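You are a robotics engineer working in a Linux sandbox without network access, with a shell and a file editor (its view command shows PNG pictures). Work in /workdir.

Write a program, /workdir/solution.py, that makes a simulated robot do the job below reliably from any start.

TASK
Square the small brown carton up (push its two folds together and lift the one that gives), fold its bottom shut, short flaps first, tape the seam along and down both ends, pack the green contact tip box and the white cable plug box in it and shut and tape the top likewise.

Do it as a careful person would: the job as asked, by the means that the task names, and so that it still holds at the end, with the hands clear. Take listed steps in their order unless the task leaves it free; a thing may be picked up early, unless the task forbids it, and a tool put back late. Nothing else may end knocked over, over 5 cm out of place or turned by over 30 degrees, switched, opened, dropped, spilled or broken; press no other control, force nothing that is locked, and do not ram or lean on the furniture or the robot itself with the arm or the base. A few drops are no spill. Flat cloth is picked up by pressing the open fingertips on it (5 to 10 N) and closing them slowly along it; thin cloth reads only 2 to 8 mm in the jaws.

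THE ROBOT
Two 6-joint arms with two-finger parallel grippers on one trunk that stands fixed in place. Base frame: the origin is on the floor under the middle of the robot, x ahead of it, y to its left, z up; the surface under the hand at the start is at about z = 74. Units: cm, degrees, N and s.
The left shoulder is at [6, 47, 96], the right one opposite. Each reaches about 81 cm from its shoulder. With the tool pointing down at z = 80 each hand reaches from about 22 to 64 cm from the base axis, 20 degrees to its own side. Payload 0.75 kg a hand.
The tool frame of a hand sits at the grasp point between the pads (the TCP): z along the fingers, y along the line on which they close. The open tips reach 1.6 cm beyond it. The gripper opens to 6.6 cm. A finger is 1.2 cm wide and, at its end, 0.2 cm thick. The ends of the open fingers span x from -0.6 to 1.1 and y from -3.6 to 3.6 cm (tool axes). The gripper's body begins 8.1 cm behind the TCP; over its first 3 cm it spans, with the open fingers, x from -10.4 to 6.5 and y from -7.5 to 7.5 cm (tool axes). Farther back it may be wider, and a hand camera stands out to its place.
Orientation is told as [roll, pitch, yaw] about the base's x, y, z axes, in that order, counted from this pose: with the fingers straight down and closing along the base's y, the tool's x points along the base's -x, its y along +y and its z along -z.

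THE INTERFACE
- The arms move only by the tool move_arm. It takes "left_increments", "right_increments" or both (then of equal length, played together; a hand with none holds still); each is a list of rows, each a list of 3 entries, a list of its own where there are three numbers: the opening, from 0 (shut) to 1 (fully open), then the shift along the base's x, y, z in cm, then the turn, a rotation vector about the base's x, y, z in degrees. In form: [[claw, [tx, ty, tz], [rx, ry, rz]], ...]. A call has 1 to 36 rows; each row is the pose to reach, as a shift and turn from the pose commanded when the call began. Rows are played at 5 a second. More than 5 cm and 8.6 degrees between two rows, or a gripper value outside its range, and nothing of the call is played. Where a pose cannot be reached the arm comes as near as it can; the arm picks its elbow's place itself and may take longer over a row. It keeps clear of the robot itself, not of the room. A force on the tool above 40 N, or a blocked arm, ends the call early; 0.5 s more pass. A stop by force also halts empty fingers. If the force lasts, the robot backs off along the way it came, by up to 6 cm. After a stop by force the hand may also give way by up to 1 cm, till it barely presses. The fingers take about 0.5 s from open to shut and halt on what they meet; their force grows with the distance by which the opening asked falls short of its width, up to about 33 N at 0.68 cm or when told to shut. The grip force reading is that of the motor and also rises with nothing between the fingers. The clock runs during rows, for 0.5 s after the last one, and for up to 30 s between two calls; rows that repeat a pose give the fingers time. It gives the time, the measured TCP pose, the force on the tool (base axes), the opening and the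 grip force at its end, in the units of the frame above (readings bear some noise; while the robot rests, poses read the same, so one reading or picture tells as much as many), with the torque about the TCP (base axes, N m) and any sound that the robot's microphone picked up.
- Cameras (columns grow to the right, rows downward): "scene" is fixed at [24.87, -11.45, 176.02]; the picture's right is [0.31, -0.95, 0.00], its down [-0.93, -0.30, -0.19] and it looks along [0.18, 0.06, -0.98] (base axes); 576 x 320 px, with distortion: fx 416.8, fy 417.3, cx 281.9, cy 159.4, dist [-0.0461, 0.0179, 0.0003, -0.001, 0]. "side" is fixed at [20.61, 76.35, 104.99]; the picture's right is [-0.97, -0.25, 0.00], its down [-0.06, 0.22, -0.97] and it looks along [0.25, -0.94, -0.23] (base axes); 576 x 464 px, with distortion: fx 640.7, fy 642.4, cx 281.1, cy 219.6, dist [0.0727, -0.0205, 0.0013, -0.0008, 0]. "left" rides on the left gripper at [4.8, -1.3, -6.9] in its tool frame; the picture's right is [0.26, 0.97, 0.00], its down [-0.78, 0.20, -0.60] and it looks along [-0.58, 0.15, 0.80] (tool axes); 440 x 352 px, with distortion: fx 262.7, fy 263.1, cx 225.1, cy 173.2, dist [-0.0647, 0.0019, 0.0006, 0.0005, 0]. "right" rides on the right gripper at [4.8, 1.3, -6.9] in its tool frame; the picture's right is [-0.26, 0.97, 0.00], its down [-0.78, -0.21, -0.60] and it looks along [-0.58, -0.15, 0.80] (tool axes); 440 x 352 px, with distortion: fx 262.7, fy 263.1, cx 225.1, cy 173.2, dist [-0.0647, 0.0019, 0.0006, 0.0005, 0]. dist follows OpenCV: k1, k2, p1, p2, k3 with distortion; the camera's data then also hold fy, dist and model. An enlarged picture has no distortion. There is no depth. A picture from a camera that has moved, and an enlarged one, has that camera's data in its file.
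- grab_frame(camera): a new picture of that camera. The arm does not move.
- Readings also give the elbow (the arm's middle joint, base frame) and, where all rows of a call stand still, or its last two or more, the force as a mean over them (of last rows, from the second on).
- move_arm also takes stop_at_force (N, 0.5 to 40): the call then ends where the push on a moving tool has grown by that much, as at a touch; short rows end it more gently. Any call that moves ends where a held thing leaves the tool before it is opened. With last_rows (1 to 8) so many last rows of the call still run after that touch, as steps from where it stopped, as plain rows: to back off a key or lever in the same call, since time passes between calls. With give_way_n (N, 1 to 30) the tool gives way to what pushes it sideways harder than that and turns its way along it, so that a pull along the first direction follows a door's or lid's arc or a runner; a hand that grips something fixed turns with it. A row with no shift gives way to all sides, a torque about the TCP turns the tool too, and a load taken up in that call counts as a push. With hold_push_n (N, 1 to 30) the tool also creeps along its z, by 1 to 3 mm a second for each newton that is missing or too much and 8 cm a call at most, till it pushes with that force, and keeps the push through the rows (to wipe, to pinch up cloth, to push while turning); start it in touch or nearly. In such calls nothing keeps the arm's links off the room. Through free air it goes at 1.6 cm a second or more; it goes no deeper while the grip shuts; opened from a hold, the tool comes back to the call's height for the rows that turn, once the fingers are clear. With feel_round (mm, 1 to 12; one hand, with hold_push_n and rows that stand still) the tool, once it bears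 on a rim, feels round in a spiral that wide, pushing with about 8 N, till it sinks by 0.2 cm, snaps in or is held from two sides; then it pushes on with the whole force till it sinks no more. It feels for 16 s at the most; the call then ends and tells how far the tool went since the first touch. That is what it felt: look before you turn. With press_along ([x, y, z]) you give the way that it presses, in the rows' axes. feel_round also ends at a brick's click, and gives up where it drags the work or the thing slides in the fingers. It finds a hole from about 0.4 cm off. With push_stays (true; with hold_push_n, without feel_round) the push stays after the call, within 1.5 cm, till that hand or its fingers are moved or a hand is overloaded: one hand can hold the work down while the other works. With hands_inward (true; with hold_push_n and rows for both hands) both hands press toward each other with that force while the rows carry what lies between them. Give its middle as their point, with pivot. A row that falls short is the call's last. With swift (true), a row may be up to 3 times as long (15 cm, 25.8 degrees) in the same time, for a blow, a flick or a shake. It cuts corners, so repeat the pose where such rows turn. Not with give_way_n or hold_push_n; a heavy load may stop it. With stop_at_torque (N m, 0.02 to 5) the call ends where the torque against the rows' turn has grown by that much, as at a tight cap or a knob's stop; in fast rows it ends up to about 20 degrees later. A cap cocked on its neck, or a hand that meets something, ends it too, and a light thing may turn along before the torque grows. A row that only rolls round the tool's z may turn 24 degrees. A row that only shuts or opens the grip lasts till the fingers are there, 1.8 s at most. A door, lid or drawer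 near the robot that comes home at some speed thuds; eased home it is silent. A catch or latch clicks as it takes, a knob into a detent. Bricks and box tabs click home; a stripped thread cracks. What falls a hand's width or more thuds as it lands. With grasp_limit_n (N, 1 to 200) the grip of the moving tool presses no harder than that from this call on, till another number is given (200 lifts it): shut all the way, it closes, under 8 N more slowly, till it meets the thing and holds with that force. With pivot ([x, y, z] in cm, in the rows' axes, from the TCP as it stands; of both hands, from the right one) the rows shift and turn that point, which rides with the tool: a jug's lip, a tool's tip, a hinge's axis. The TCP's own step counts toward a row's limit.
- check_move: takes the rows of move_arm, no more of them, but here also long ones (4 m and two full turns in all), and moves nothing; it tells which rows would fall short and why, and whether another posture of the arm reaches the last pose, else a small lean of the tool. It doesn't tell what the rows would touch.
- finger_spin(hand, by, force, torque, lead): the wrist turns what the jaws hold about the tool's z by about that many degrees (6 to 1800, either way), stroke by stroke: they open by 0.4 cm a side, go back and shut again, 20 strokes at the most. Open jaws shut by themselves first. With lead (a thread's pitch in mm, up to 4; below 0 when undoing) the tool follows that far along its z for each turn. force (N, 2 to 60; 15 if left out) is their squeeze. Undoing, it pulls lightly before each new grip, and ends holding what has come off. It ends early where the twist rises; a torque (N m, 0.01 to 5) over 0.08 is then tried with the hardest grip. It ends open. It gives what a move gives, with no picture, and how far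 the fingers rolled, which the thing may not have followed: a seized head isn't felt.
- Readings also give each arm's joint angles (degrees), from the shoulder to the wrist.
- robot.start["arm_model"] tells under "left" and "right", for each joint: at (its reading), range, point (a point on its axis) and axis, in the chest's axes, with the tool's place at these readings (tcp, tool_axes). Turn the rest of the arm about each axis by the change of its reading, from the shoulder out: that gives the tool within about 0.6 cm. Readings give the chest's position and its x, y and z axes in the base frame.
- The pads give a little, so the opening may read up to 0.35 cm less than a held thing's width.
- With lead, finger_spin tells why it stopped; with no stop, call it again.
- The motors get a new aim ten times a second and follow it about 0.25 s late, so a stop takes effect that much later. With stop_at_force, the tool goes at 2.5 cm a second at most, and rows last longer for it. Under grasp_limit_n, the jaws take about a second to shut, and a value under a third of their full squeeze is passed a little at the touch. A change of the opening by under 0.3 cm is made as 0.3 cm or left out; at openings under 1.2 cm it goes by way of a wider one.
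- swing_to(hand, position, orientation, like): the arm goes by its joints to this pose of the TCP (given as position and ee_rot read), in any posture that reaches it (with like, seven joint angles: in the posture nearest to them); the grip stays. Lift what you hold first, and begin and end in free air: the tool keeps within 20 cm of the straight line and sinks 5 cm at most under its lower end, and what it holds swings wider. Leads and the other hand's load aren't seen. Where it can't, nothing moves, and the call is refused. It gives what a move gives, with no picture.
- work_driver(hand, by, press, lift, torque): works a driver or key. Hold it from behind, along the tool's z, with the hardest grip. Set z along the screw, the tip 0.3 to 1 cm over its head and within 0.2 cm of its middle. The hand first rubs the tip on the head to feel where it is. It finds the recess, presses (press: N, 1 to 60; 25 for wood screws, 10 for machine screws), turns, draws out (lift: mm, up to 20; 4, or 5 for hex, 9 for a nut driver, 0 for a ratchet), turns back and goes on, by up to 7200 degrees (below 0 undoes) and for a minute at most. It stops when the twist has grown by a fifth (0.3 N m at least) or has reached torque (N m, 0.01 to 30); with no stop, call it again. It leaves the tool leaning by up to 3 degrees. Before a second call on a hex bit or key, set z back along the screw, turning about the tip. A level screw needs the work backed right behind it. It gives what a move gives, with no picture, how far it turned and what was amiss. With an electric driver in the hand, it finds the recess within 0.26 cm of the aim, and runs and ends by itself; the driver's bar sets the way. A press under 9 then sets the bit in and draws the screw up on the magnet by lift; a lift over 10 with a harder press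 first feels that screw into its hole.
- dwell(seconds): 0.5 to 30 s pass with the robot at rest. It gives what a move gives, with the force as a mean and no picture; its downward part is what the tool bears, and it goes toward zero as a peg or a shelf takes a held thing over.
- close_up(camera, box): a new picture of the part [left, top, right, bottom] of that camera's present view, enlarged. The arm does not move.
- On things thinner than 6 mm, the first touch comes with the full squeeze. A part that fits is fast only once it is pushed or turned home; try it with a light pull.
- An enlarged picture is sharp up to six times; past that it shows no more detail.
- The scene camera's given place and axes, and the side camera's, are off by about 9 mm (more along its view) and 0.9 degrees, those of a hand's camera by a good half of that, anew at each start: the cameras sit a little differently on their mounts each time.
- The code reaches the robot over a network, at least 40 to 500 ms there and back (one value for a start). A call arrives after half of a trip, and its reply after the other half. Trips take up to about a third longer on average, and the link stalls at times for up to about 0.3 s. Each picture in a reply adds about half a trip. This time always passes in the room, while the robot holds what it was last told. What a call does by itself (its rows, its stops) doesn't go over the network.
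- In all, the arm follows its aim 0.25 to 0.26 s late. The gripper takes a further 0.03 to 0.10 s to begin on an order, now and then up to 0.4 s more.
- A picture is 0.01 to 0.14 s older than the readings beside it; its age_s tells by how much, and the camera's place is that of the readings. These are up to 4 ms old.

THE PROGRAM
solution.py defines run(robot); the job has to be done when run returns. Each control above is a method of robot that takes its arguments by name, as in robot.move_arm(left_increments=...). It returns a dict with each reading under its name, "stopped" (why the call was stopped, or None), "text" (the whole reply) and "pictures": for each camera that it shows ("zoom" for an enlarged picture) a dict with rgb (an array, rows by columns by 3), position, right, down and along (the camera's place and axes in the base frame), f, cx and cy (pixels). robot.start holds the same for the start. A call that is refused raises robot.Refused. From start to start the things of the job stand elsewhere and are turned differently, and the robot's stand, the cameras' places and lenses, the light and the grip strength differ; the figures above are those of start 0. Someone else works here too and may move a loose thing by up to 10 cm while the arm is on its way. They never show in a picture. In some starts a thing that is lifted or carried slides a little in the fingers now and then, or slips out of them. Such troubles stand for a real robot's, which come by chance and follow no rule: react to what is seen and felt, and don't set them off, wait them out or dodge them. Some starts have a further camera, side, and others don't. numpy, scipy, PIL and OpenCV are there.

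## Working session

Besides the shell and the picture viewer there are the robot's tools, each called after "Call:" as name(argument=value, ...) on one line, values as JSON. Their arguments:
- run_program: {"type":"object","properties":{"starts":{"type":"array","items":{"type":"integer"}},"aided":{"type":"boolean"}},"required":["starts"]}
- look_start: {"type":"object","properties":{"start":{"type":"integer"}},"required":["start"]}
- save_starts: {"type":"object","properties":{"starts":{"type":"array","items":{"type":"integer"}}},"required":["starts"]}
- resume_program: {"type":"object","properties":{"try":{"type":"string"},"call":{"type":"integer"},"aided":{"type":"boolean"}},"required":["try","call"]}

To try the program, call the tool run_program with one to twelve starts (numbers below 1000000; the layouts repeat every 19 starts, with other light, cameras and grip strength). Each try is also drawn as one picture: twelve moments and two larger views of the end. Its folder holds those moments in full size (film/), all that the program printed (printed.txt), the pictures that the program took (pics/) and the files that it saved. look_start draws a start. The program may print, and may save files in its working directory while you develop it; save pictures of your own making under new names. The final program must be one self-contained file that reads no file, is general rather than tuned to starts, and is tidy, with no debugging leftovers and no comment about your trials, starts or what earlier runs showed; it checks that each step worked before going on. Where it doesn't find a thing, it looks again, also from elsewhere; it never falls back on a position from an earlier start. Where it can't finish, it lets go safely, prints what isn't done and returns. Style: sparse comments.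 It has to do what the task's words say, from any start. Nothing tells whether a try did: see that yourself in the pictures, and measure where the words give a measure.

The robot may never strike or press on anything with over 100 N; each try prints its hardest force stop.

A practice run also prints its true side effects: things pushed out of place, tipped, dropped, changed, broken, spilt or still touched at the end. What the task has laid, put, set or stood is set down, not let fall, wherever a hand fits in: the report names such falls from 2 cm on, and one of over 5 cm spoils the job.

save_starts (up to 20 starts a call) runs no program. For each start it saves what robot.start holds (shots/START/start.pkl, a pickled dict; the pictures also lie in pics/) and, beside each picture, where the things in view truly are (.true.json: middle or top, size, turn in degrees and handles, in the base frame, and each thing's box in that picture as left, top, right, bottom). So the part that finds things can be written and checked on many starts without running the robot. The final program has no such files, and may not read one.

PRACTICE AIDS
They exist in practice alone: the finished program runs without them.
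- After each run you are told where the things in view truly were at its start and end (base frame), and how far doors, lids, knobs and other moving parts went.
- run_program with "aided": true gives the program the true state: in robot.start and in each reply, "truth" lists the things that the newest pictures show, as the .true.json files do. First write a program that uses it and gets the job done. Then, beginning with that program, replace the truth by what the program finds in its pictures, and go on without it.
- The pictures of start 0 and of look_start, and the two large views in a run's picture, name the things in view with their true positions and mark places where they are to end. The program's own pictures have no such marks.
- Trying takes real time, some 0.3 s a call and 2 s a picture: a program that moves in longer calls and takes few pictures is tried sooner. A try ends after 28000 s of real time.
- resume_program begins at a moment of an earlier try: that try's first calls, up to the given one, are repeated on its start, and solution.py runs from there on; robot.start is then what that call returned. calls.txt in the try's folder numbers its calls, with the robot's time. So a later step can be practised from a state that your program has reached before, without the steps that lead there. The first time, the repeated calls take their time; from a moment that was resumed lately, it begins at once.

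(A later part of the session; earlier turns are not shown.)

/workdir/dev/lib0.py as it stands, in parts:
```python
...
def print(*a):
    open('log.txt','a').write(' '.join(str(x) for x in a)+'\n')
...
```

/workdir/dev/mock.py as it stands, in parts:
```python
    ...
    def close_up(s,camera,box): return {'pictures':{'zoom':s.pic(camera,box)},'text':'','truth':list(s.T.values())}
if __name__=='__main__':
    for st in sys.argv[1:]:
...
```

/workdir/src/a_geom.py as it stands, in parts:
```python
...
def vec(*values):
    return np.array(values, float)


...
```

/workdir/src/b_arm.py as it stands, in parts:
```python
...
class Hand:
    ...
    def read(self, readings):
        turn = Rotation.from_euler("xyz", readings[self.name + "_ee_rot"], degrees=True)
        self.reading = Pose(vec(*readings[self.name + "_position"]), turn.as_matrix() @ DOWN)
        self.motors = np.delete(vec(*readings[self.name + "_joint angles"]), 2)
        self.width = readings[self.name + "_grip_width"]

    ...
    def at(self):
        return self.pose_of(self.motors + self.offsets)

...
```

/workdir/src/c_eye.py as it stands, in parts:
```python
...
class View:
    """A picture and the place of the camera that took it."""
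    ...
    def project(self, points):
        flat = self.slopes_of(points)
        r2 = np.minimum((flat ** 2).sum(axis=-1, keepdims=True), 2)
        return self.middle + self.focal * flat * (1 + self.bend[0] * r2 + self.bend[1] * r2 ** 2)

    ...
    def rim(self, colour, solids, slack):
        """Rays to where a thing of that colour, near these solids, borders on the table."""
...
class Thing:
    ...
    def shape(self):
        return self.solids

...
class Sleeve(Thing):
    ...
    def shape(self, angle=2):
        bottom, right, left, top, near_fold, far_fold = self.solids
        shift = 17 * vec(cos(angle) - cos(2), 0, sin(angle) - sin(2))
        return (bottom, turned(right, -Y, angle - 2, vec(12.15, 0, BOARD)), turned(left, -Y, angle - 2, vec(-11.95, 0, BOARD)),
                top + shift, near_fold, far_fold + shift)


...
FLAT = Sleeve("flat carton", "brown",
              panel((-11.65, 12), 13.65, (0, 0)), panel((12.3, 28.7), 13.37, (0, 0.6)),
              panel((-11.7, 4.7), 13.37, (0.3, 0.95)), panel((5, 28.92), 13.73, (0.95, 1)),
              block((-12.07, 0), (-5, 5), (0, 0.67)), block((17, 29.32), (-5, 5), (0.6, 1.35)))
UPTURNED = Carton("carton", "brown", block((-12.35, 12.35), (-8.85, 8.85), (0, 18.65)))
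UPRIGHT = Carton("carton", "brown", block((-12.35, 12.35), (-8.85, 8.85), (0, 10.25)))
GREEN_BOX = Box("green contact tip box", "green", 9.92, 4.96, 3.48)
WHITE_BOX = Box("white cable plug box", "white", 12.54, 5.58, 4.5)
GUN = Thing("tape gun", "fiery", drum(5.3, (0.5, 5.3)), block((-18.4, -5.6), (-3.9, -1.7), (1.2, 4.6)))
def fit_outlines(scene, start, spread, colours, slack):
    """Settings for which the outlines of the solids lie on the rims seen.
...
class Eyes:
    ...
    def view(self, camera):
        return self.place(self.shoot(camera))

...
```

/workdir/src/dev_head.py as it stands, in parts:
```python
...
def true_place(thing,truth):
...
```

```bash
cd /workdir && cat src/dev_head.py dev/b.py; cat dev/s.sh dev/g.sh dev/pic.py; ls; ls tries 2>/dev/null | tail -12
```

```text
# ---- dev
import json, pickle, base64, time, traceback, zlib
np.set_printoptions(precision=2, suppress=True, linewidth=200)
MOCK=globals().get('MOCK',False)
def log(*a):
    open('log.txt','a').write(' '.join(f'{x:.2f}' if isinstance(x,(float,np.floating)) else str(x) for x in a)+'\n')
class Spy:
    "counts calls, logs odd replies"
    def __init__(s,robot,n=0): s.r=robot; s.n=n; s.start=robot.start; s.Refused=robot.Refused; s.truth=robot.start.get('truth'); s.last={}
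    def __getattr__(s,name):
        if name.startswith('__'): raise AttributeError(name)
        def f(**kw):
            try: r=getattr(s.r,name)(**kw)
            except s.r.Refused as e:
                log('  refused',name,str(e)[:200]); s.n+=1; raise
            s.n+=1
            if r.get('truth'): s.truth=r['truth']
            if name in('move_arm','swing_to','dwell'):
                s.last=r
                extra=[l for l in r['text'].split('\n') if l and not l.startswith(('clock','left_','right_','chest','left joints','right joints','stops so far'))]
                if extra and not MOCK: log('  >>',s.n,' | '.join(extra)[:200])
            return r
        return f
def things(t):
    if isinstance(t,dict): t=t.get('things',t)
    return {x['name'].replace('small brown carton','c').replace(' bottom flap','B').replace(' top flap','T').replace(' wall','W').replace('c ','').strip():x for x in t or []}
def tell(t,skip=('bus bar','shirt','cloth','leaflet','box','gun','rag','towel','inside')):
    T=things(t); W=[T[n]['now'] if n!='backW' else 180-T[n]['now'] for n in ('leftW','rightW','backW') if n in T]
    return (f'W{W[0]:.1f} ' if W else '')+' '.join(f"{n}:{x['now']:.0f}" if 'now' in x else f"{n}:{x.get('centre',x.get('top'))} y{x.get('yaw')} t{x.get('tilt')}" for n,x in sorted(T.items()) if not any(k in n for k in skip) and abs(x.get('now',2))>1.5 and n[-1]!='W')
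JOB=None
def errs(h): return f"{h.name[0]}{h.at.p-h.goal.p}"
def probe(tag,pic=False,cam='scene'):
    r=JOB.arms.robot
    if pic: r.grab_frame(camera=cam)
    log('  ',r.n,tag,errs(JOB.left),errs(JOB.right),tell(r.truth) if pic else '')
_travel=Arms.travel
def _travel2(self,paths,*a,**k):
    _travel(self,paths,*a,**k)
    for h in paths:
        d=np.abs(h.q-h.motors-h.offsets).max()
        if d>8: log('  !! posture',self.robot.n,h.name,h.q,h.motors)
Arms.travel=_travel2
_cal=Eyes.calibrate
def _cal2(self,shots,places):
    pickle.dump({'shots':[(s[0],{k:v for k,v in s[1].__dict__.items() if k!='colours'},s[2]) for s in shots],'places':list(places.values())},open('cal.pkl','wb'))
    ok=_cal(self,shots,places); log('  cal',ok,len(shots),self.arms.left.offsets,self.arms.right.offsets); return ok
Eyes.calibrate=_cal2
TN={'flat carton':'c','carton':'c','tape gun':'red tape gun'}
_loc=Eyes.locate
def true_place(thing,truth):
    T=things(truth); t=T.get(TN.get(thing.name,thing.name))
    if not t or 'centre' not in t: return None
    c=vec(*t['centre'])
    if thing is GUN: c=c+rot(Z,t['yaw'])@vec(3.45,1.07,0)
    if isinstance(thing,Carton):
        W=[T[n]['now'] if n!='backW' else 180-T[n]['now'] for n in ('leftW','rightW','backW') if n in T] or [90]
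        c=c+8.68*heading(t['yaw']+(W[0] if thing is UPTURNED else -90))
    return vec(c[0],c[1],t['yaw'])
def _loc2(self,thing,guess,views,*a,**k):
    p=_loc(self,thing,guess,views,*a,**k); t=true_place(thing,self.arms.robot.truth); e=''
    if t is not None and p is not None: e=np.r_[p[:2]-t[:2],wrap(p[2]-t[2],180)].round(1)
    if not MOCK and (isinstance(thing,Carton) or thing is GUN or p is None):
        pickle.dump((thing.name,thing.size[2],guess,[{k:v for k,v in w.__dict__.items() if k!='colours'} for w in views],self.arms.robot.truth),open(f'loc_{self.arms.robot.n}.pkl','wb'))
    log('  see',self.arms.robot.n,thing.name[:5],len(views),p.round(1) if p is not None else f'None near {guess.round()}',e); return p
Eyes.locate=_loc2
NAMED={n:v for n,v in globals().items() if isinstance(v,Thing)}
class _P(pickle.Pickler):
    def persistent_id(s,o):
        if isinstance(o,Thing): return ('T',next(n for n,v in NAMED.items() if v is o),None)
        if isinstance(o,Pose): return ('P',pickle.dumps(tuple(o)),None)
class _U(pickle.Unpickler):
    def persistent_load(s,i): return NAMED[i[1]] if i[0]=='T' else Pose(*pickle.loads(i[1]))
def dump(job):
    import io
    o=job.eyes.overhead[1]; o={k:(v[:1,:1] if k=='rgb' else v) for k,v in o.__dict__.items() if k!='colours'}
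    d={k:v for k,v in job.__dict__.items() if k not in('arms','eyes','left','right')}
    f=io.BytesIO(); _P(f).dump(([h.__dict__ for h in (job.left,job.right)],(job.eyes.corrections,job.eyes.calibrated),o,d,job.arms.robot.n,job.arms.rips,[b.size for b in BOXES])); return zlib.compress(f.getvalue())
def undump(b):
    import io
    return _U(io.BytesIO(zlib.decompress(b))).load()
def restore(robot,b):
    hs,cor,o,d,n,rips,sizes=undump(b); job=Job.__new__(Job); job.__dict__.update(d)
    for bx,s in zip(BOXES,sizes): bx.__init__(bx.name,bx.colour,*s)
    A=job.arms=Arms.__new__(Arms); A.robot=Spy(robot,n); A.rips=rips
    for x in hs:
        h=Hand.__new__(Hand); h.__dict__.update(x); setattr(A,h.name,h); setattr(job,h.name,h)
    E=job.eyes=Eyes.__new__(Eyes); E.arms=A; E.corrections,E.calibrated=cor; v=View.__new__(View); v.__dict__.update(o); E.overhead=('scene',v,None); return job
def mark(name):
    JOB.arms.robot.dwell(seconds=0.5)
    open(f'state_{name}.bin','wb').write(dump(JOB)); log('MARK',name,JOB.arms.robot.n)
def pick(robot):
    S=robot.start
    if 'arm_model' in S and S.get('clock',0)==0: return next((p for p in PLANS if not p[1]),PLANS[0])
    def far(p):
        hs,_,o,*_=undump(base64.b64decode(p[1]))
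        if 'left_joint angles' in S: return sum(np.abs(np.delete(S[h['name']+'_joint angles'],2)-h['motors']).sum() for h in hs)
        c=vec(*next(iter(S['pictures'].values()))['position']); return min(np.linalg.norm(c-o['position']),*(np.linalg.norm(c-h['reading'][0]) for h in hs))
    return min((p for p in PLANS if p[1]),key=far)
def run(robot):
    global JOB,STATE
    STEPS,STATE=pick(robot)
    JOB=restore(robot,base64.b64decode(STATE)) if STATE else Job(Spy(robot))
    try:
        for i,s in enumerate(STEPS):
            eval(s if "(" in s else f"attempt({s})",globals(),{n:getattr(JOB,n) for n in dir(JOB)})
            mark(''.join(c for c in s if c.isalnum() or c=='_')+('T' if JOB.carton is UPRIGHT and s not in('pack','turn_upright') else ''))
            if s=='survey': log('  lay',JOB.edge,JOB.flat_place,JOB.work_place,JOB.pack_place)
    except Exception as e: log('FAILED',traceback.format_exc()[-500:] if not isinstance(e,Trouble) else str(e)+' @ '+'>'.join(f.name for f in traceback.extract_tb(e.__traceback__)[2:]))
if MOCK:
    def _sq(self):
        if self.places[FLAT][3]<80: self.break_open(); self.bend_over()
    Job.square_up=_sq
    def _cb(self):
        for b in BOXES*2: self.places[b]=self.rooms_for(b)[0]
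        for i,b in ((6,GREEN_BOX),(7,WHITE_BOX)): w=self.arms.robot.r.world; w[i]=(b.at(self.places[b])[0],w[i][1])
    Job.mock_clear=_cb
    def _sg(self): self.gun_hold=held(11,0,0); return True
    Job.see_hold=_sg
    Job.tape_shows=lambda self,*a:True
    Job.check_level=lambda self,*a:None
    def _so(self,c):
        if c in self.places: self.carton=c; self.rest(self.left,self.right)
        return self.carton is c
    Job.stands_open=_so
    _PK=set(); _pb=Job.pack_box
    def _pb2(self,b,t): _pb(self,b,t); _PK.add(b)
    Job.pack_box=_pb2; Job.is_packed=lambda self,b: b in _PK
    _call=Arms.call
    def _call2(self,c,**k): self.rips+=1; return _call(self,c,**k)
    Arms.call=_call2
    _gl=Job.glance
    Job.glance=lambda self,thing,*h: _gl(self,thing,*h) if thing in BOXES and not STATE else True
    _se=Job.search; Job.search_sleeve=lambda self: self.places[FLAT]
    Job.search=lambda self,thing: self.places[thing] if thing in self.places and (STATE or thing is not FLAT and thing not in BOXES) else _se(self,thing)
def F():
    r=JOB.arms.robot.last or JOB.arms.robot.start; return f" F l{vec(*r['left_ft_force']).round()} r{vec(*r['right_ft_force']).round()}"
def rec(tag=''):
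    r=JOB.arms.robot.last
    for h in (JOB.left,JOB.right):
        q=h.solve(h.command,h.motors)
        if q is not None: open('dq.txt','a').write(json.dumps([h.name,str(tag),(q-h.motors).tolist(),h.motors.tolist(),list(r[h.name+'_ft_force']),list(r[h.name+'_moment']),h.lag.tolist()])+'\n')
def gshow(tag,cam='scene'):
    r=JOB.arms.robot; h=JOB.right; F_=F(); r.grab_frame(camera=cam); T=things(r.truth); g=T.get('red tape gun')
    if MOCK or not g or 'centre' not in g: log('  ',r.n,tag,errs(h),F_); return
    C=vec(*g['centre']); H=vec(*g['handles'][0]); G=h.at.R@GUN_HOLD.R.T; d=vec(9.35,1.65,0.1)
    def f(x):
        M=Rotation.from_rotvec(x).as_matrix()@G; e=[*((M@d-(C-H))/0.06),(np.degrees(np.arccos(M[2,2]))-g['tilt'])/0.4,*(G.T@x/vec(.02,.2,.2))]
        e.append(np.hypot(M[0,0],M[1,0])*wrap(bearing(M[:,0])-g['yaw'])/0.4); return e
    x=least_squares(f,np.zeros(3)).x; M=Rotation.from_rotvec(x).as_matrix()@G; P=H+M@vec(23.15,-3.3,0)
    c=true_place(JOB.carton,r.truth) if 'c' in T else JOB.places[JOB.carton]
    if JOB.carton is UPRIGHT: pass
    yaw=c[2]+180*round((JOB.places[JOB.carton][2]-c[2])/180)
    log('  ',r.n,tag,'roller',((P-on_table(c,JOB.carton.size[2]))@rot(Z,yaw)).round(1),'dev',(G.T@np.degrees(x)).round(),'e',(h.at.p-h.goal.p).round(1),'w',h.width,'c',c.round(1))
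def cshow(tag):
    r=JOB.arms.robot; f=F(); r.grab_frame(camera='scene'); T=things(r.truth); c=T.get('c',{})
    log('  ',r.n,tag,errs(JOB.left),errs(JOB.right),f,c.get('centre'),c.get('yaw'),c.get('tilt'))
#!/usr/bin/env python3
"""b.py 'steps' | 'steps@run:mark' ...  ('...' in steps = the rest of the job); -m also dry-runs"""
import sys,base64,glob,os,subprocess
os.chdir('/workdir')

exec(open('dev/order.py').read())
args=[a for a in sys.argv[1:] if a!='-m']
head=''.join(open(f).read() for f in sorted(glob.glob('src/[a-z]_*.py'))+['src/dev_head.py']+glob.glob('/tmp/extra.py'))
def expand(steps,mark):
    o=[]; i=NAMES.index(mark)+1 if mark else 0
    for s in steps.split():
        if s=='...': o+=ALL[i:]
        elif s.startswith('..'): j=NAMES.index(s[2:])+1; o+=ALL[i:j]; i=j
        else: o.append(s)
    return o
plans=[]
for a in args:
    steps,_,at=a.partition('@'); state=None; st=0; mark=None
    if at:
        run,mark=at.split(':'); d=glob.glob('runs/'+run.replace('/','_start'))[0]; state=base64.b64encode(open(f'{d}/state_{mark}.bin','rb').read())
        print('resume',d[5:],[l for l in open(d+'/log.txt') if l.startswith('MARK '+mark+' ')][-1].split()[2]); st=int(d.split('start')[1])
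    plans.append((expand(steps,mark if mark in NAMES else None),state,st))
if '-m' in sys.argv:
    for p in plans:
        open('solution.py','w').write(head+f'PLANS = {[p[:2]]}\n')
        out=subprocess.run(['python3','dev/mock.py',str(p[2]%19)],capture_output=True,text=True); L=[l[:220] for l in (out.stdout+out.stderr).splitlines() if l and not l.startswith(('  ','MARK'))]
        print('\n'.join(L[:3]+L[3:][-6:]))
open('solution.py','w').write(head+f'PLANS = {[p[:2] for p in plans]}\n'); subprocess.run(['python3','-m','py_compile','solution.py'])
#!/bin/bash
# s.sh run [n] : last marks and failure of each start of a run
cd /workdir; for d in $(ls -d runs/${1}_*/ | sort -V); do echo "== $d $(grep ^MARK $d/log.txt | tail -1)"; grep -v "^MARK" $d/log.txt | tail -${2:-3} | cut -c1-${W:-200}; done
#!/bin/bash
# g.sh RUN/start pattern : compact roller log
cd /workdir; grep "roller\|>> .*heard\|tilt\|hold\|RETRY\|  tape " runs/${1/\//_start}/log.txt | python3 -c "
import sys,re
out=[]
for l in sys.stdin:
    l=re.sub(r'np.float64|array|[()]','',l); l=re.sub(r'(\d\.\d)\d+',r'\1',l); l=re.sub(r' +',' ',l).strip(); l=re.sub(r' c \[.*','',l).replace('[ ','[').replace(', ',',')
    out.append(l)
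h=''
for l in out:
    if l.startswith('>>'): h+=' '+l.split('heard:')[1]; continue
    if re.search(r'''$2''',l): print(l,h)
    h=''
"
#!/usr/bin/env python3
"""pic.py RUN_START n... : montage of pictures taken by the calls numbered n (as in the log); C=cols S=scale"""
import sys,os,re,glob
sys.path.insert(0,'/workdir/dev'); from mont import mont
d='/workdir/runs/'+sys.argv[1].replace('/','_start')
calls=[l for l in open(d+'/calls.txt')]
pics=sorted((f for f in glob.glob(d+'/pics/*.png') if not os.path.basename(f).startswith('000')),key=lambda f:int(os.path.basename(f).split('_')[0]))
shots=[int(l.split()[0].rstrip(':')) for l in calls if 'grab_frame' in l or 'close_up' in l]
if os.environ.get('V'): print(len(pics),len(shots),calls[:3])
files=[pics[min(range(len(shots)),key=lambda i:abs(shots[i]-int(n)))] for n in sys.argv[2:]]
mont(files,'/workdir/m1.png',int(os.environ.get('C',3)),float(os.environ.get('S',.7)))
__pycache__
dev
m1.png
m2.png
pics
runs
shots
solution.py
src
start0
```

```bash
cd /workdir && grep -n "MARK" runs/096_start3/log.txt; awk '/^MARK stand_up/{f=1} f' runs/096_start3/log.txt | head -50 | cut -c1-230
```

```text
6:MARK survey 45
23:MARK clear_boxes 92
55:MARK square_up 174
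62:MARK stand_up 195
MARK stand_up 195
  see 196 carto 1 [ 47.  -13.8 -69.6   4.8  -0.4  -4.8   1. ] [-0.1  0.7 -0.6]
  see 199 carto 2 [ 47.  -13.8 -69.5   5.1   1.3  -6.8   0.7] [ 0.1 -0.1 -0.5]
   204 pinched 0.24 l[-0.11 -0.06 -0.13] r[-0.09 -0.05  0.43] W84.3 c:[55.3, -11.5, 87.7] y111.0 t90
   206 twisted l[-0.11 -0.06 -0.13] r[-0.17  0.07  0.37] W87.3 c:[55.1, -10.0, 87.7] y113.0 t90 rightB:52
   210 braced l[-0.1  -0.05 -0.09] r[-0.12 -0.03 -0.2 ] W84.5 c:[55.2, -10.4, 87.6] y113.0 t90 rightB:24
  see 214 carto 3 [ 47.  -13.  -67.5   5.5  -2.2 -15.1   0.9] [ 0.1  0.  -0.5]
   218  F l[ 2. -1.  6.] r[ 4. -1. -3.] l[-0.06 -0.19  0.31] r[-0.12  0.1  -0.55] W87.7 c:[54.1, -9.2, 88.6] y112.0 t91 rightB:120
   220  F l[ 0. -0. -3.] r[ 4. -0. -2.] l[ 0.1  -0.09 -0.4 ] r[-0.11  0.1  -0.47] W87.7 c:[54.1, -8.6, 87.6] y110.0 t90 rightB:63
  see 224 carto 2 [ 46.1 -11.4 -71.3   1.3  -2.1 -19.8   2.6] [ 0.1  0.2 -1.3]
  see 229 carto 2 [ 46.1 -11.4 -71.5   1.2  -2.5 -23.1   2.6] [ 0.2 -0.2 -1.5]
   232 pinched 0.24 l[-0.02 -0.1  -0.17] r[-0.19 -0.02 -0.15] W87.6 c:[53.9, -8.7, 87.6] y109.0 t90 rightB:63
  see 233 carto 1 None near [ 46. -11. -71.   1.  -2. -23.   3.] 
  see 236 carto 2 None near [ 49. -11. -76.   1.  -2. -23.   3.] 
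  see 237 carto 2 None near [ 49. -11. -76.   1.  -2. -23.   3.] 
  see 242 carto 2 None near [ 45. -27. -31.   1.  -2. -23.   3.] 
  see 243 carto 2 None near [ 45. -28. -31.   1.  -2. -23.   3.] 
  see 248 carto 2 None near [ 42. -13. -91.   1.  -2. -23.   3.] 
  see 249 carto 2 None near [ 42. -13. -91.   1.  -2. -23.   3.] 
  RETRY cannot find the carton attempt>shut_flaps>crease_long_flaps>bring>look>find>search
  see 256 carto 1 [ 45.8 -11.4 -72.7   1.9  -5.7   0.    2.6] [ 0.1  0.1 -0.7]
  see 261 carto 2 [ 45.9 -11.4 -72.7   1.6  -7.1   0.    2.6] [ 0.2 -0.3 -0.7]
   264 pinched 0.24 l[ 0.01 -0.12 -0.19] r[-0.38  0.28 -0.1 ] W87.2 c:[53.8, -8.9, 87.6] y108.0 t90 rightB:63
  see 265 carto 1 None near [ 46. -11. -73.   2.  -7.   0.   3.] 
  see 268 carto 2 None near [ 48. -12. -88.   2.  -7.   0.   3.] 
  see 269 carto 2 [ 46.3 -15.1 -78.8  -3.1  -7.1   0.   26.5] [ 0.9 -3.9 -5.8]
  see 271 carto 1 None near [ 48. -15. -68.  -3.  -7.   0.  26.] 
  see 274 carto 2 None near [ 49. -12. -88.  -3.  -7.   0.  26.] 
  see 275 carto 2 None near [ 49. -12. -88.  -3.  -7.   0.  26.] 
  see 280 carto 2 None near [ 40. -29. -28.  -3.  -7.   0.  26.] 
  see 281 carto 2 None near [ 40. -29. -28.  -3.  -7.   0.  26.] 
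  see 286 carto 2 None near [  38.  -13. -103.   -3.   -7.    0.   26.] 
  see 287 carto 2 [  42.    -3.4 -109.4   65.5  -10.2    0.    -0.2] [ -3.5   7.5 -46.4]
  see 289 carto 1 None near [ 48. -15. -68.  66. -10.   0.  -0.] 
  see 292 carto 2 None near [ 59. -10. -83.  66. -10.   0.  -0.] 
  see 293 carto 2 None near [ 59. -10. -83.  66. -10.   0.  -0.] 
  see 298 carto 2 None near [ 43. -30. -28.  66. -10.   0.  -0.] 
  see 299 carto 2 None near [ 72. -10. -98.  66. -10.   0.  -0.] 
  see 304 carto 2 None near [ 59. -11. -28.  66. -10.   0.  -0.] 
  see 305 carto 2 None near [ 59. -11. -28.  66. -10.   0.  -0.] 
  RETRY cannot find the carton attempt>shut_flaps>crease_long_flaps>bring>look>find>search
  see 312 carto 1 None near [ 48. -15. -68.  66.   0.   0.   0.] 
  see 315 carto 2 None near [ 60. -11. -83.  66.   0.   0.   0.] 
  see 316 carto 2 None near [ 60. -11. -83.  66.   0.   0.   0.] 
  see 321 carto 2 None near [ 43. -30. -28.  66.   0.   0.   0.] 
  see 322 carto 2 None near [ 73. -12. -98.  66.   0.   0.   0.] 
  see 327 carto 2 None near [ 61. -10. -28.  66.   0.   0.   0.] 
  see 328 carto 2 None near [ 61. -10. -28.  66.   0.   0.   0.] 
  RETRY cannot find the carton attempt>shut_flaps>look>find>search
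  see 333 carto 1 None near [ 48. -15. -68.  66.   0.   0.   0.] 
```

```bash
cd /workdir && awk '/^MARK stand_up/{f=1} f' runs/096_start9/log.txt | head -40 | cut -c1-230
```

```text
MARK stand_up 170
  see 171 carto 1 [ 41.1 -13.9 -67.9   5.3  -1.3   1.7   1.4] [-0.6 -0.3  0.1]
  see 174 carto 2 [ 41.1 -13.9 -67.9   5.7  -1.    1.8   1.4] [-0.6 -0.3  0.1]
   177 pinched 0.24 l[ 0.04 -0.15 -0.19] r[ 0.25  0.07 -0.38] W84.3 c:[50.0, -11.0, 87.7] y112.0 t90
   179 twisted l[ 0.02 -0.17 -0.25] r[-0.06 -0.18 -0.17] W88.6 c:[49.8, -10.7, 87.6] y113.0 t90 rightB:53
   183 braced l[ 0.02 -0.17 -0.25] r[ 0.11 -0.11 -0.31] W85.9 c:[49.8, -10.6, 87.6] y113.0 t90 rightB:24
  see 187 carto 3 [ 41.  -13.7 -66.8   4.2  -1.8   1.7   1.3] [-0.6 -0.3  0.2]
   191  F l[ 1. -1.  6.] r[ 5.  0. -1.] l[-0.11 -0.1   0.14] r[-0.11  0.09 -0.36] W87.5 c:[48.5, -8.8, 88.4] y112.0 t91 rightB:117
   193  F l[-1.  0. -3.] r[ 4. -0. -1.] l[ 0.1  -0.2  -0.39] r[-0.19  0.15 -0.41] W87.4 c:[48.1, -8.1, 87.6] y107.0 t90 rightB:62
  see 197 carto 2 [ 39.1 -10.8 -73.1   2.3  -0.7  -8.9   3.5] [-0.6 -0.6 -0.1]
  see 202 carto 2 [ 39.2 -10.8 -73.1   2.1  -1.5  -8.9   3.6] [-0.5 -0.6 -0.1]
   205 pinched 0.24 l[ 0.03 -0.27 -0.16] r[-0.52  0.01 -0.11] W87.2 c:[48.1, -8.2, 87.7] y107.0 t90 rightB:62
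  see 206 carto 1 None near [ 39. -11. -73.   2.  -1.  -9.   4.] 
  see 209 carto 2 None near [ 41. -11. -78.   2.  -1.  -9.   4.] 
  see 210 carto 2 None near [ 41. -11. -78.   2.  -1.  -9.   4.] 
  see 215 carto 2 None near [ 41. -27. -58.   2.  -1.  -9.   4.] 
  see 216 carto 2 [ 43.5 -35.7 -85.7 -21.5  -1.5  -8.9   3.6] [  3.8 -25.4 -12.7]
  see 218 carto 1 None near [ 42. -15. -68. -21.  -1.  -9.   4.] 
  see 221 carto 2 [  31.2    1.3 -132.4   12.3    2.    -8.9    3.6] [ -0.1  -6.2 -78.4]
  see 223 carto 1 None near [ 42. -15. -68.  12.   2.  -9.   4.] 
  see 226 carto 2 None near [ 41. -10. -73.  12.   2.  -9.   4.] 
  see 227 carto 2 None near [ 41. -10. -73.  12.   2.  -9.   4.] 
  see 236 carto 2 None near [  35.  -13. -108.   12.    2.   -9.    4.] 
  see 237 carto 2 None near [  35.  -13. -108.   12.    2.   -9.    4.] 
  RETRY cannot find the carton attempt>shut_flaps>crease_long_flaps>bring>look>find>search
  see 245 carto 1 None near [ 42. -15. -68.  12.   0.   0.   0.] 
  see 248 carto 2 None near [ 40. -10. -83.  12.   0.   0.   0.] 
  see 249 carto 2 None near [ 40. -10. -83.  12.   0.   0.   0.] 
  see 254 carto 2 None near [ 35. -29. -28.  12.   0.   0.   0.] 
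  see 255 carto 2 None near [ 35. -29. -28.  12.   0.   0.   0.] 
  see 260 carto 2 None near [  34.  -12. -108.   12.    0.    0.    0.] 
  see 261 carto 2 None near [  34.  -12. -108.   12.    0.    0.    0.] 
  RETRY cannot find the carton attempt>shut_flaps>look>find>search
  see 266 carto 1 None near [ 42. -15. -68.  12.   0.   0.   0.] 
  see 269 carto 2 None near [ 40. -10. -83.  12.   0.   0.   0.] 
  see 270 carto 2 None near [ 40. -10. -83.  12.   0.   0.   0.] 
  see 275 carto 2 None near [ 35. -29. -28.  12.   0.   0.   0.] 
  see 276 carto 2 None near [ 35. -29. -28.  12.   0.   0.   0.] 
  see 281 carto 2 None near [  34.  -13. -108.   12.    0.    0.    0.] 
  see 282 carto 2 None near [  34.  -13. -108.   12.    0.    0.    0.] 
```

```bash
cd /workdir && cat dev/env.py; ls runs/096_start3/pics | sed -n 1,3p; cat > dev/vloc.py <<'EOF'
#!/usr/bin/env python3
"""vloc.py RUN/start n ... : redo a locate and draw it"""
import sys,pickle,glob,os
os.chdir('/workdir')
exec(''.join(open(f).read() for f in sorted(glob.glob('src/[a-z]_*.py'))+['src/dev_head.py']))
def log(*a): print(*a)
def load(run,n):
    name,h,guess,views,truth=pickle.load(open(f"runs/{run.replace('/','_start')}/loc_{n}.pkl",'rb'))
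    thing=next(t for t in (UPTURNED,UPRIGHT,GUN,FLAT,GREEN_BOX,WHITE_BOX) if t.name==name and (abs(t.size[2]-h)<.1 or isinstance(t,Box)))
    vs=[]
    for v in views:
        w=View.__new__(View); w.__dict__.update(v); vs.append(w)
    return thing,guess,vs,truth
def draw(view,solids,rays=None,col=(255,0,0),im=None):
    im=view.rgb.copy() if im is None else im
    for c in solids: cv2.polylines(im,[cv2.convexHull(view.project(c).astype(np.int32))],True,col,1)
    if rays is not None:
        for p in view.middle+view.focal*rays: cv2.circle(im,tuple(p.astype(int)),2,(0,255,0),-1)
    return im
if __name__=='__main__':
    ims=[]
    for a in sys.argv[1:]:
        run,n=a.split(':')
        thing,guess,vs,truth=load(run,n)
        spread = vec(3, 3, 12, 12, 12, 12, 12)[:len(guess)]
        place,unsure,fit=fit_outlines(lambda x:(vs,[thing.at(x)]),guess,spread,[thing.colour],3)
        print(a,guess.round(1),place.round(1),unsure.round(2),round(fit,2),true_place(thing,truth))
        for v in vs:
            im=draw(v,thing.at(place),v.rim(thing.colour,thing.at(place),1.5)); ims.append(cv2.resize(im,(int(im.shape[1]*420/im.shape[0]),420)))
    W=max(i.shape[1] for i in ims); ims=[np.pad(i,((0,0),(0,W-i.shape[1]),(0,0))) for i in ims]
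    while len(ims)%3: ims.append(ims[0]*0)
    cv2.imwrite('m1.png',np.vstack([np.hstack(ims[i:i+3]) for i in range(0,len(ims),3)])[...,::-1])
EOF
chmod +x dev/vloc.py; dev/vloc.py 096/3:233 096/9:206 096/3:237 096/9:202
```

```text
import glob,json,pickle,re,sys
exec(''.join(open(_f).read() for _f in sorted(glob.glob('/workdir/src/[a-z]_*.py'))))
from PIL import Image
np.set_printoptions(precision=2, suppress=True, linewidth=200)
def load(f):
    p=json.load(open(f.replace('.png','.json')))
    p={k:(np.array(v) if isinstance(v,list) else v) for k,v in p.items()}
    p['rgb']=np.array(Image.open(f).convert('RGB')); return p
def tr(i):
    T={}
    for f in glob.glob(f'/workdir/shots/{i%19}/pics/000_*.true.json'):
        t=json.load(open(f)); t=t if isinstance(t,list) else t['things']
        for x in t: T[x['name']]=x
    return T
def draw(view,solids,col=(255,255,0),im=None):
    im=view.rgb.copy() if im is None else im
    for c in solids: cv2.polylines(im,[cv2.convexHull((view.project(c)*16).astype(np.int32))],True,col,1,cv2.LINE_AA,4)
    return im
def sheet(ims,cols,f='/workdir/m1.png',s=1):
    ims=[cv2.resize(i,None,fx=s,fy=s,interpolation=cv2.INTER_AREA) for i in ims]
    h=max(i.shape[0] for i in ims); w=max(i.shape[1] for i in ims); W=np.zeros((h*((len(ims)+cols-1)//cols),w*cols,3),np.uint8)
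    for k,i in enumerate(ims): W[k//cols*h:k//cols*h+i.shape[0],k%cols*w:k%cols*w+i.shape[1]]=i
    cv2.imwrite(f,W[...,::-1])
S0=pickle.load(open('/workdir/shots/0/start.pkl','rb')); HL,HR=Hand('left',S0),Hand('right',S0)
def flat(T):
    "front wall centre and yaw of the flat carton from truth"
    n='small brown carton'
    if n in T: return vec(*T[n]['centre'][:2],T[n]['yaw'])
    ax=[T[k]['axis'] for k in (n+' back bottom flap',) if k in T]+[[-T[k]['axis'][1],T[k]['axis'][0]] for k in (n+' back wall',) if k in T]
    yaw=bearing(np.mean([a[:2] for a in ax],0)); return vec(*(vec(*T[n+' back wall']['centre'])-17*heading(yaw))[:2],yaw)
000_left.json
000_left.png
000_right.json
096/3:233 [ 46.1 -11.4 -71.5   1.2  -2.5 -23.1   2.6] [ 45.6 -10.3 -71.2   2.6  -5.3 -23.1  -4.8] [ 0.09  0.24  0.37  0.58  0.92 12.    1.87] 0.97 [ 45.58 -11.18 109.  ]
096/9:206 [ 39.2 -10.8 -73.1   2.1  -1.5  -8.9   3.6] [ 39.1 -10.6 -73.    2.4  -0.8  -8.9   2.1] [ 0.14  0.42  0.5   0.68  0.93 12.    3.07] 0.97 [ 39.69 -10.33 107.  ]
096/3:237 [ 48.7 -11.3 -76.5   1.2  -2.5 -23.1   2.6] [ 45.6 -10.4 -71.5   2.5   0.4 -23.1  -4.5] [ 0.07  0.2   0.33  0.51  0.94 12.    1.62] 0.98 [ 45.58 -11.18 109.  ]
096/9:202 [ 39.1 -10.8 -73.1   2.3  -0.7  -8.9   3.5] [ 39.2 -10.8 -73.1   2.1  -1.5  -8.9   3.6] [ 0.04  0.06  0.18  0.44  1.27 12.    0.5 ] 0.95 [ 39.69 -10.26 107.  ]
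```

View /workdir/m1.png

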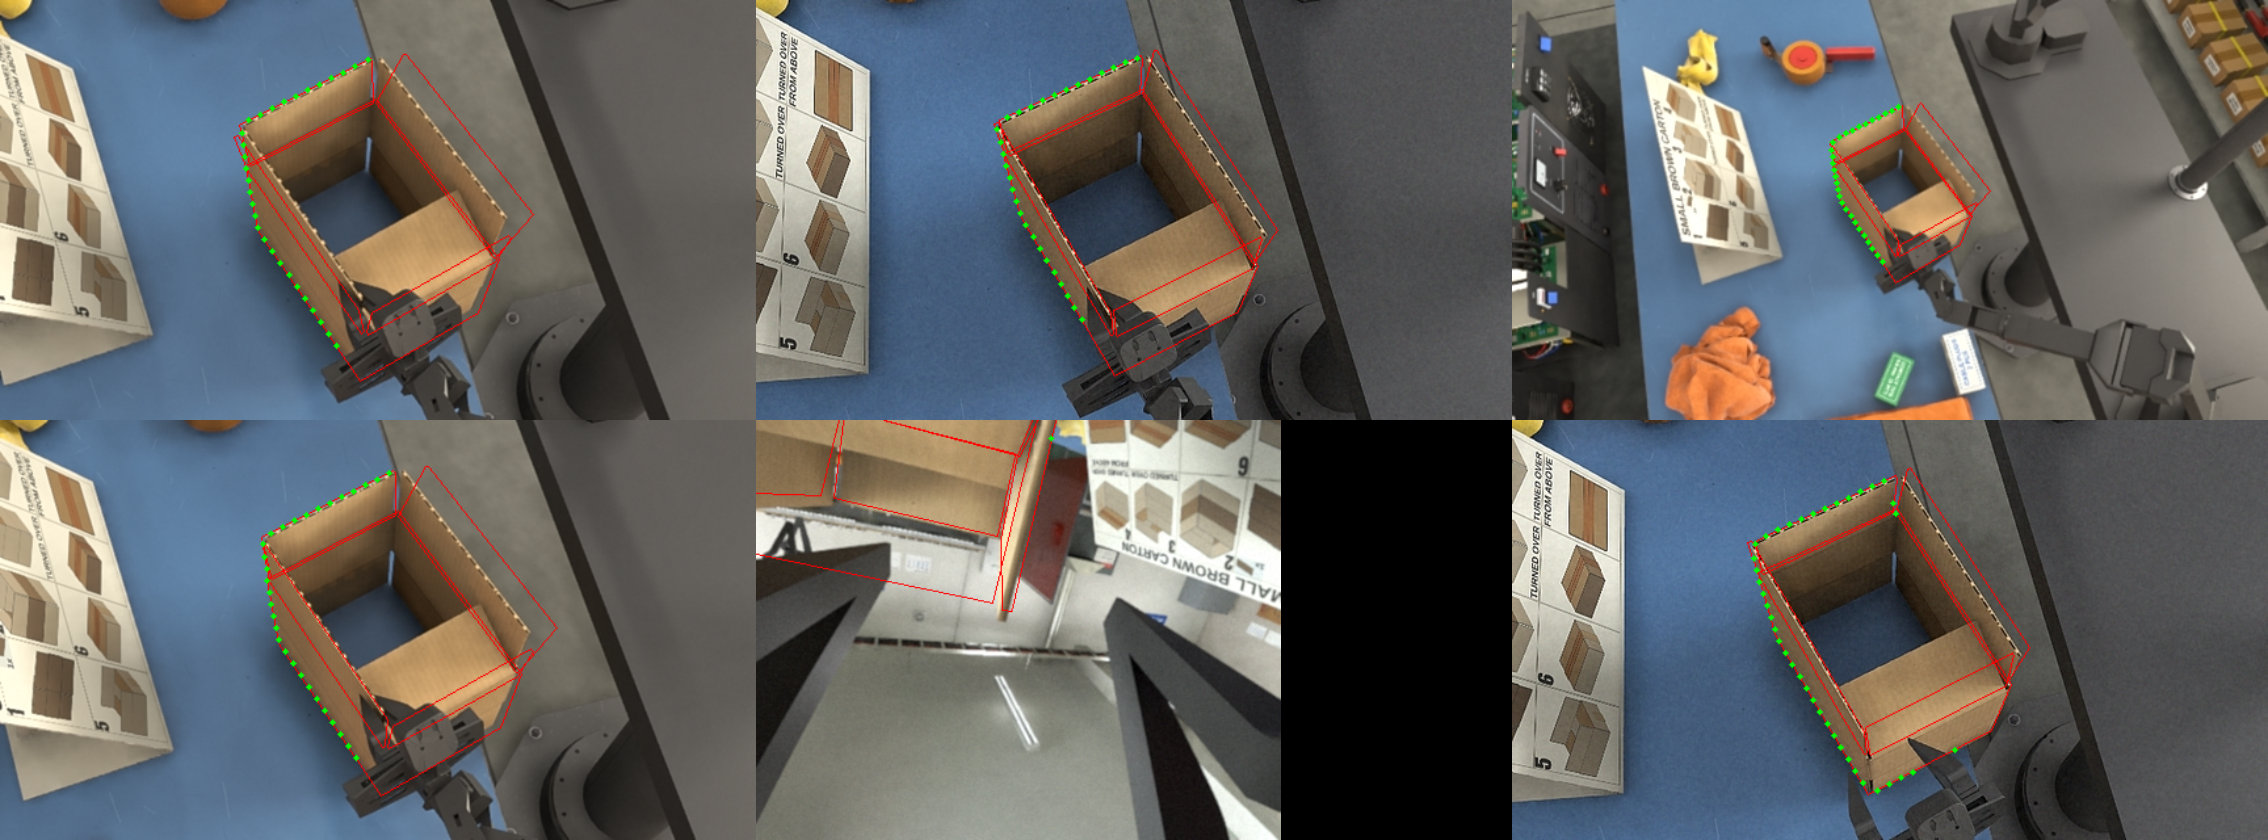

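```bash
cd /workdir && for s in 4 5; do echo "== $s"; awk '/^MARK shut_flaps/{f=1} f' runs/096_start$s/log.txt | grep -v "roller" | head -32 | cut -c1-250; done
```

```text
== 4
MARK shut_flaps 279
  see 282 tape  2 [ 55.7 -68.5  -2.6] 
  see 284 tape  1 [ 55.9 -68.5  -1.5] [-1.1 -0.9 -0.5]
   287 gun l[-0.23 -0.24 -0.26] r[-0.   -0.03 -0.26] W88.7 backB:90 backT:4 c:[45.5, -9.6, 87.6] y133.0 t90 frontB:90 leftB:90 rightB:90
  see 289 carto 1 [ 38.5 -15.8 -47.8   1.3  90.   90.   90.2] [-0.5 -0.4 -0.8]
  tilt 0 19.54
  hold [11.43 -0.17 -1.23] [0.17 0.99 0.19] 0.83
  tilt 0 20.80
  >> 298 heard: rip
  >> 304 heard: rip
  >> 310 heard: rip
  >> 314 heard: rip
  >> 316 heard: rip
  >> 318 heard: rip
   326 anchor F l[ 1. -1. 29.] r[-1. -1. -0.] l[ 0.01 -0.08 -0.29] r[-0.49  0.16 -0.02] W88.7 backB:90 backT:3 c:[45.5, -9.5, 87.6] y133.0 t90 frontB:90 leftB:90 rightB:90
  >> 327 heard: rip
  >> 331 heard: rip
  >> 333 heard: rip
  >> 335 heard: rip
  >> 337 heard: rip
  >> 339 heard: rip
  >> 341 heard: rip
  >> 343 heard: rip
  >> 359 heard: snap
  see 375 tape  2 [ 56.3 -68.9  -2.5] 
  see 377 carto 1 [ 38.8 -15.5 -47.5   1.5  90.   90.   90.2] [-0.5 -0.4 -0.5]
  tape [0.31 0.3  0.3  0.3  0.31 0.31 0.3  0.31 0.31 0.31 0.3  0.3 ]
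  tape [0.17 0.16 0.17]
  tape [0.01 0.01 0.01]
  see 386 tape  1 None near [ 56. -69.  -3.] 
  see 387 tape  2 None near [ 56. -69.  -3.] 
  see 390 tape  2 [ 56.4 -68.8  -2.4] 
== 5
MARK shut_flaps 303
  see 306 tape  2 [ 58.9 -53.6  -1.6] 
  see 309 tape  1 [ 58.1 -53.6  -0.4] [-0.3 -0.2 -0.4]
   313 gun l[ 0.35  0.07 -0.43] r[-0.01 -0.04  0.1 ] W88.6 backB:90 backT:13 frontB:90 leftB:90 rightB:90
  see 315 carto 1 [ 40.2 -15.9 -49.2   1.3  90.   90.   93.2] [-0.3 -0.3  0.8]
  tilt 0 25
  hold [9. 0. 0.] [6. 1. 2.] 0.00
  hold [12.32 -0.03  0.12] [0.75 1.   1.99] 0.50
  hold [9. 0. 0.] [6. 1. 2.] 0.00
  RETRY the tape gun does not sit well in the hand tape>lay_tape>bring_gun
  see 333 tape  2 [ 59.3 -53.7  -2.1] 
  see 336 tape  1 [ 58.7 -53.5  -0.6] [-0.2 -0.   0.4]
   340 gun l[ 0.27 -0.07 -0.43] r[0.18 0.   0.07] W88.4 backB:90 backT:14 frontB:90 leftB:90 rightB:90
  see 342 carto 1 [ 40.1 -16.1 -49.1   1.6  90.   90.   93.2] [-0.3 -0.4  0.9]
  tilt 0 25
  hold [9. 0. 0.] [6. 1. 2.] 0.00
  hold [9. 0. 0.] [6. 1. 2.] 0.00
  hold [13.08 -0.08  0.32] [1.72 0.99 1.95] 0.50
  RETRY the tape gun does not sit well in the hand tape>lay_tape>bring_gun
  see 360 tape  2 [ 59.4 -53.7  -2.1] 
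  see 363 tape  1 [ 58.7 -53.6  -0.9] [-0.4 -0.1  0.1]
   366 gun l[ 0.27 -0.09 -0.52] r[ 0.09  0.18 -0.15] W88.4 backB:90 backT:14 frontB:90 leftB:90 rightB:90
  see 368 carto 1 [ 40.1 -16.1 -49.    1.6  90.   90.   93.2] [-0.3 -0.3  1. ]
  tilt 0 25
  hold [9. 0. 0.] [6. 1. 2.] 0.00
  hold [ 8.22 -0.08 -0.42] [1.15 0.9  0.88] 0.67
  hold [9. 0. 0.] [6. 1. 2.] 0.00
  RETRY the tape gun does not sit well in the hand tape>lay_tape>bring_gun
  see 388 tape  2 [ 59.5 -53.7  -1.7] 
  see 391 tape  1 [ 58.9 -53.5  -0. ] [-0.1 -0.1 -0. ]
   394 gun l[ 0.27 -0.12 -0.5 ] r[ 0.05  0.22 -0.06] W88.3 backB:90 backT:14 frontB:90 leftB:90 rightB:90
  see 396 carto 1 [ 40.1 -16.1 -49.    1.7  90.   90.   93.2] [-0.4 -0.2  0. ]
```

```bash
cd /workdir && for s in 2 4 5 6; do echo "== $s"; grep -B4 -A4 "slipped" runs/096_start$s/log.txt | sed 's/np.float64//g; s/array//g' | cut -c1-210 | head -24; done
```

```text
== 2
   918 ((-13.5, -4.4), (1.4), ([0.4, 0.4, 0.4])) roller [-13.4   0.2  -5.3] dev [ 0. 12. -6.] e [ 0.1 -0.4 -0.1] w 2.33 c [ 39.4 -15.7 133. ]
  >> 919 heard: snap
   920 (-19, 5) roller [-19.8  -0.3   5. ] dev [-1. 12. -2.] e [-0.2 -0.  -0.1] w 2.23 c [ 39.4 -15.7 133. ]
  >> 926 stopped in row 11 (right hand): the held thing left the tool; the commanded pose is now the measured one
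  RETRY a thing slipped out of the fingers return_gun>put_gun_back>_travel2>travel>move>play
  see 932 tape  2 [ 50.4 -69.1 -25.1] [-1.2 -0.4 -2.1]
  see 935 tape  1 [ 50.6 -68.9 -24. ] [-1.  -0.2 -1. ]
   938 gun l[-0.21 -0.04 -0.1 ] r[ 0.1   0.08 -0.2 ] W89.3 c:[45.8, -9.9, 87.6] y133.0 t90
  see 949 tape  2 [ 54.9 -63.6 -26.2] 
--
   1541 ((-13.5, -4.4), (1.7), ([0.2, 0.2, 0.3])) roller [-14.1  -0.4  -6.2] dev [ 5.  6. -9.] e [ 0.5 -0.5 -0.1] w 2.42 c [ 39.7 -16.2 132. ]
  >> 1542 heard: snap
   1543 (-19, 5) roller [-21.2  -0.2   4.9] dev [ 1. 10. -5.] e [-0.  -0.  -0.1] w 2.29 c [ 39.7 -16.2 132. ]
  >> 1549 stopped in row 10 (right hand): the held thing left the tool; the commanded pose is now the measured one
  RETRY a thing slipped out of the fingers return_gun>put_gun_back>_travel2>travel>move>play
  see 1555 tape  2 [ 53.  -70.3 -26.6] 
  see 1558 tape  1 [ 52.9 -70.  -25.8] [-0.9 -0.1 -0.8]
   1562 gun l[-0.16  0.03 -0.14] r[0.25 0.03 0.11] W89.1 c:[33.2, -22.0, 79.2] y132.0 t90
  see 1573 tape  2 [ 51.5 -61.8 -26.6] [-1.1 -0.3 -1.6]
== 4
   427 ((-13.5, -4.4), (1.1), ([0. , 0. , 0.6])) roller [-13.7  -0.2  -5.5] dev [-1. 13. -4.] e [ 0.2 -0.3 -0.1] w 2.28 c [ 39.3 -15.1 133. ]
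   429 ((-13.5, -4.4), (1.1), ([0.1, 0.1, 0.4])) roller [-13.6  -0.2  -5.9] dev [-1. 12. -4.] e [ 0.3 -0.3 -0.2] w 2.30 c [ 39.3 -15.1 133. ]
   431 (-19, 5) roller [-22.    0.2   4.4] dev [-1. 12. -5.] e [-0.1  0.3  0.1] w 2.30 c [ 39.3 -15.1 133. ]
  >> 436 stopped in row 19 (right hand): the held thing left the tool; the commanded pose is now the measured one
  RETRY a thing slipped out of the fingers return_gun>put_gun_back>_travel2>travel>move>play
  see 441 tape  2 None near [ 58. -53.  24.] 
  see 442 tape  2 None near [ 58. -53.  24.] 
  see 445 tape  2 None near [ 58. -53. -36.] 
  see 446 tape  2 None near [ 56. -51. -48.] 
== 5
   626 gun l[-0.33 -0.26 -0.23] r[ 0.01  0.15 -0.17] W88.3 backB:90 backT:7 c:[47.8, -9.8, 87.6] y131.0 t90 leftB:90
  see 628 carto 1 [ 40.8 -15.5 -48.7   1.8  90.   90.   93.2] [-0.3 -0.2  0.3]
  tilt 0 25
  >> 629 stopped in row 6 (right hand): the held thing left the tool; the commanded pose is now the measured one
  RETRY a thing slipped out of the fingers tape>lay_tape>bring_gun>_travel2>travel>move>play
  see 635 tape  2 [ 60.7 -56.   -8.4] 
  see 638 tape  1 [ 59.9 -55.9  -7.5] [-0.3 -0.1 -0.5]
   643 gun l[-0.15 -0.12 -0.2 ] r[ 0.08  0.16 -0.01] W88.3 backT:7 c:[47.8, -9.8, 87.6] y131.0 t90 leftB:90
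  see 652 tape  2 [ 59.3 -53.7  -2.2] 
--
  hold [ 2.34 -0.08  0.84] [0.82 0.98 1.62] 0.67
  hold [9. 0. 0.] [6. 1. 2.] 0.00
  RETRY the tape gun does not sit well in the hand tape>lay_tape>bring_gun
  >> 877 stopped in row 12 (right hand): the held thing left the tool; the commanded pose is now the measured one
  RETRY a thing slipped out of the fingers return_gun>put_gun_back>_travel2>travel>move>play
  see 882 tape  2 None near [ 52. -47. -24.] 
  see 883 tape  2 None near [ 52. -47. -24.] 
  see 886 tape  2 None near [ 50. -42. -36.] 
  see 887 tape  2 None near [ 50. -42. -36.] 
== 6
   1365 gun l[-0.24 -0.11 -0.18] r[ 0.17  0.11 -0.14] W89.4 backT:2 c:[45.1, -10.1, 87.6] y132.0 t90 leftB:90
  see 1367 carto 1 [ 38.8 -16.  -48.5   1.2  90.   90.   90.5] [ 0.2 -0.2 -0.5]
  tilt 0 20.27
  >> 1368 stopped in row 7 (right hand): the held thing left the tool; the commanded pose is now the measured one
  RETRY a thing slipped out of the fingers tape>lay_tape>bring_gun>_travel2>travel>move>play
  see 1373 tape  2 [ 54.4 -60.4  17.7] 
  see 1375 tape  1 [ 54.4 -60.1  19.1] [ 0.2 -0.3  0.1]
   1380 gun l[-0.19 -0.03 -0.2 ] r[0.22 0.14 0.7 ] W89.4 c:[45.1, -10.1, 87.6] y132.0 t90
  see 1390 tape  2 [ 57.6 -59.2   6.6] 
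```

```bash
cd /workdir && ls runs/096_start4 | grep -v pkl; cat runs/096_start4/printed.txt | tail -5; C=3 S=1 dev/pic.py 096/4 441 442 445; cp m1.png m2.png; C=4 S=.8 dev/pic.py 096/5 318 320 322 882 883 886 887 875
```

```text
calls.txt
film
film.png
log.txt
pics
printed.txt
solution.py
state_clear_boxes.bin
state_shut_flaps.bin
state_square_up.bin
state_stand_up.bin
state_survey.bin
Trying again: cannot find the tape gun.
Trying again: cannot find the tape gun.
Trying again: cannot find the tape gun.
Trying again: cannot find the tape gun.
Trying again: cannot find the tape gun.
```

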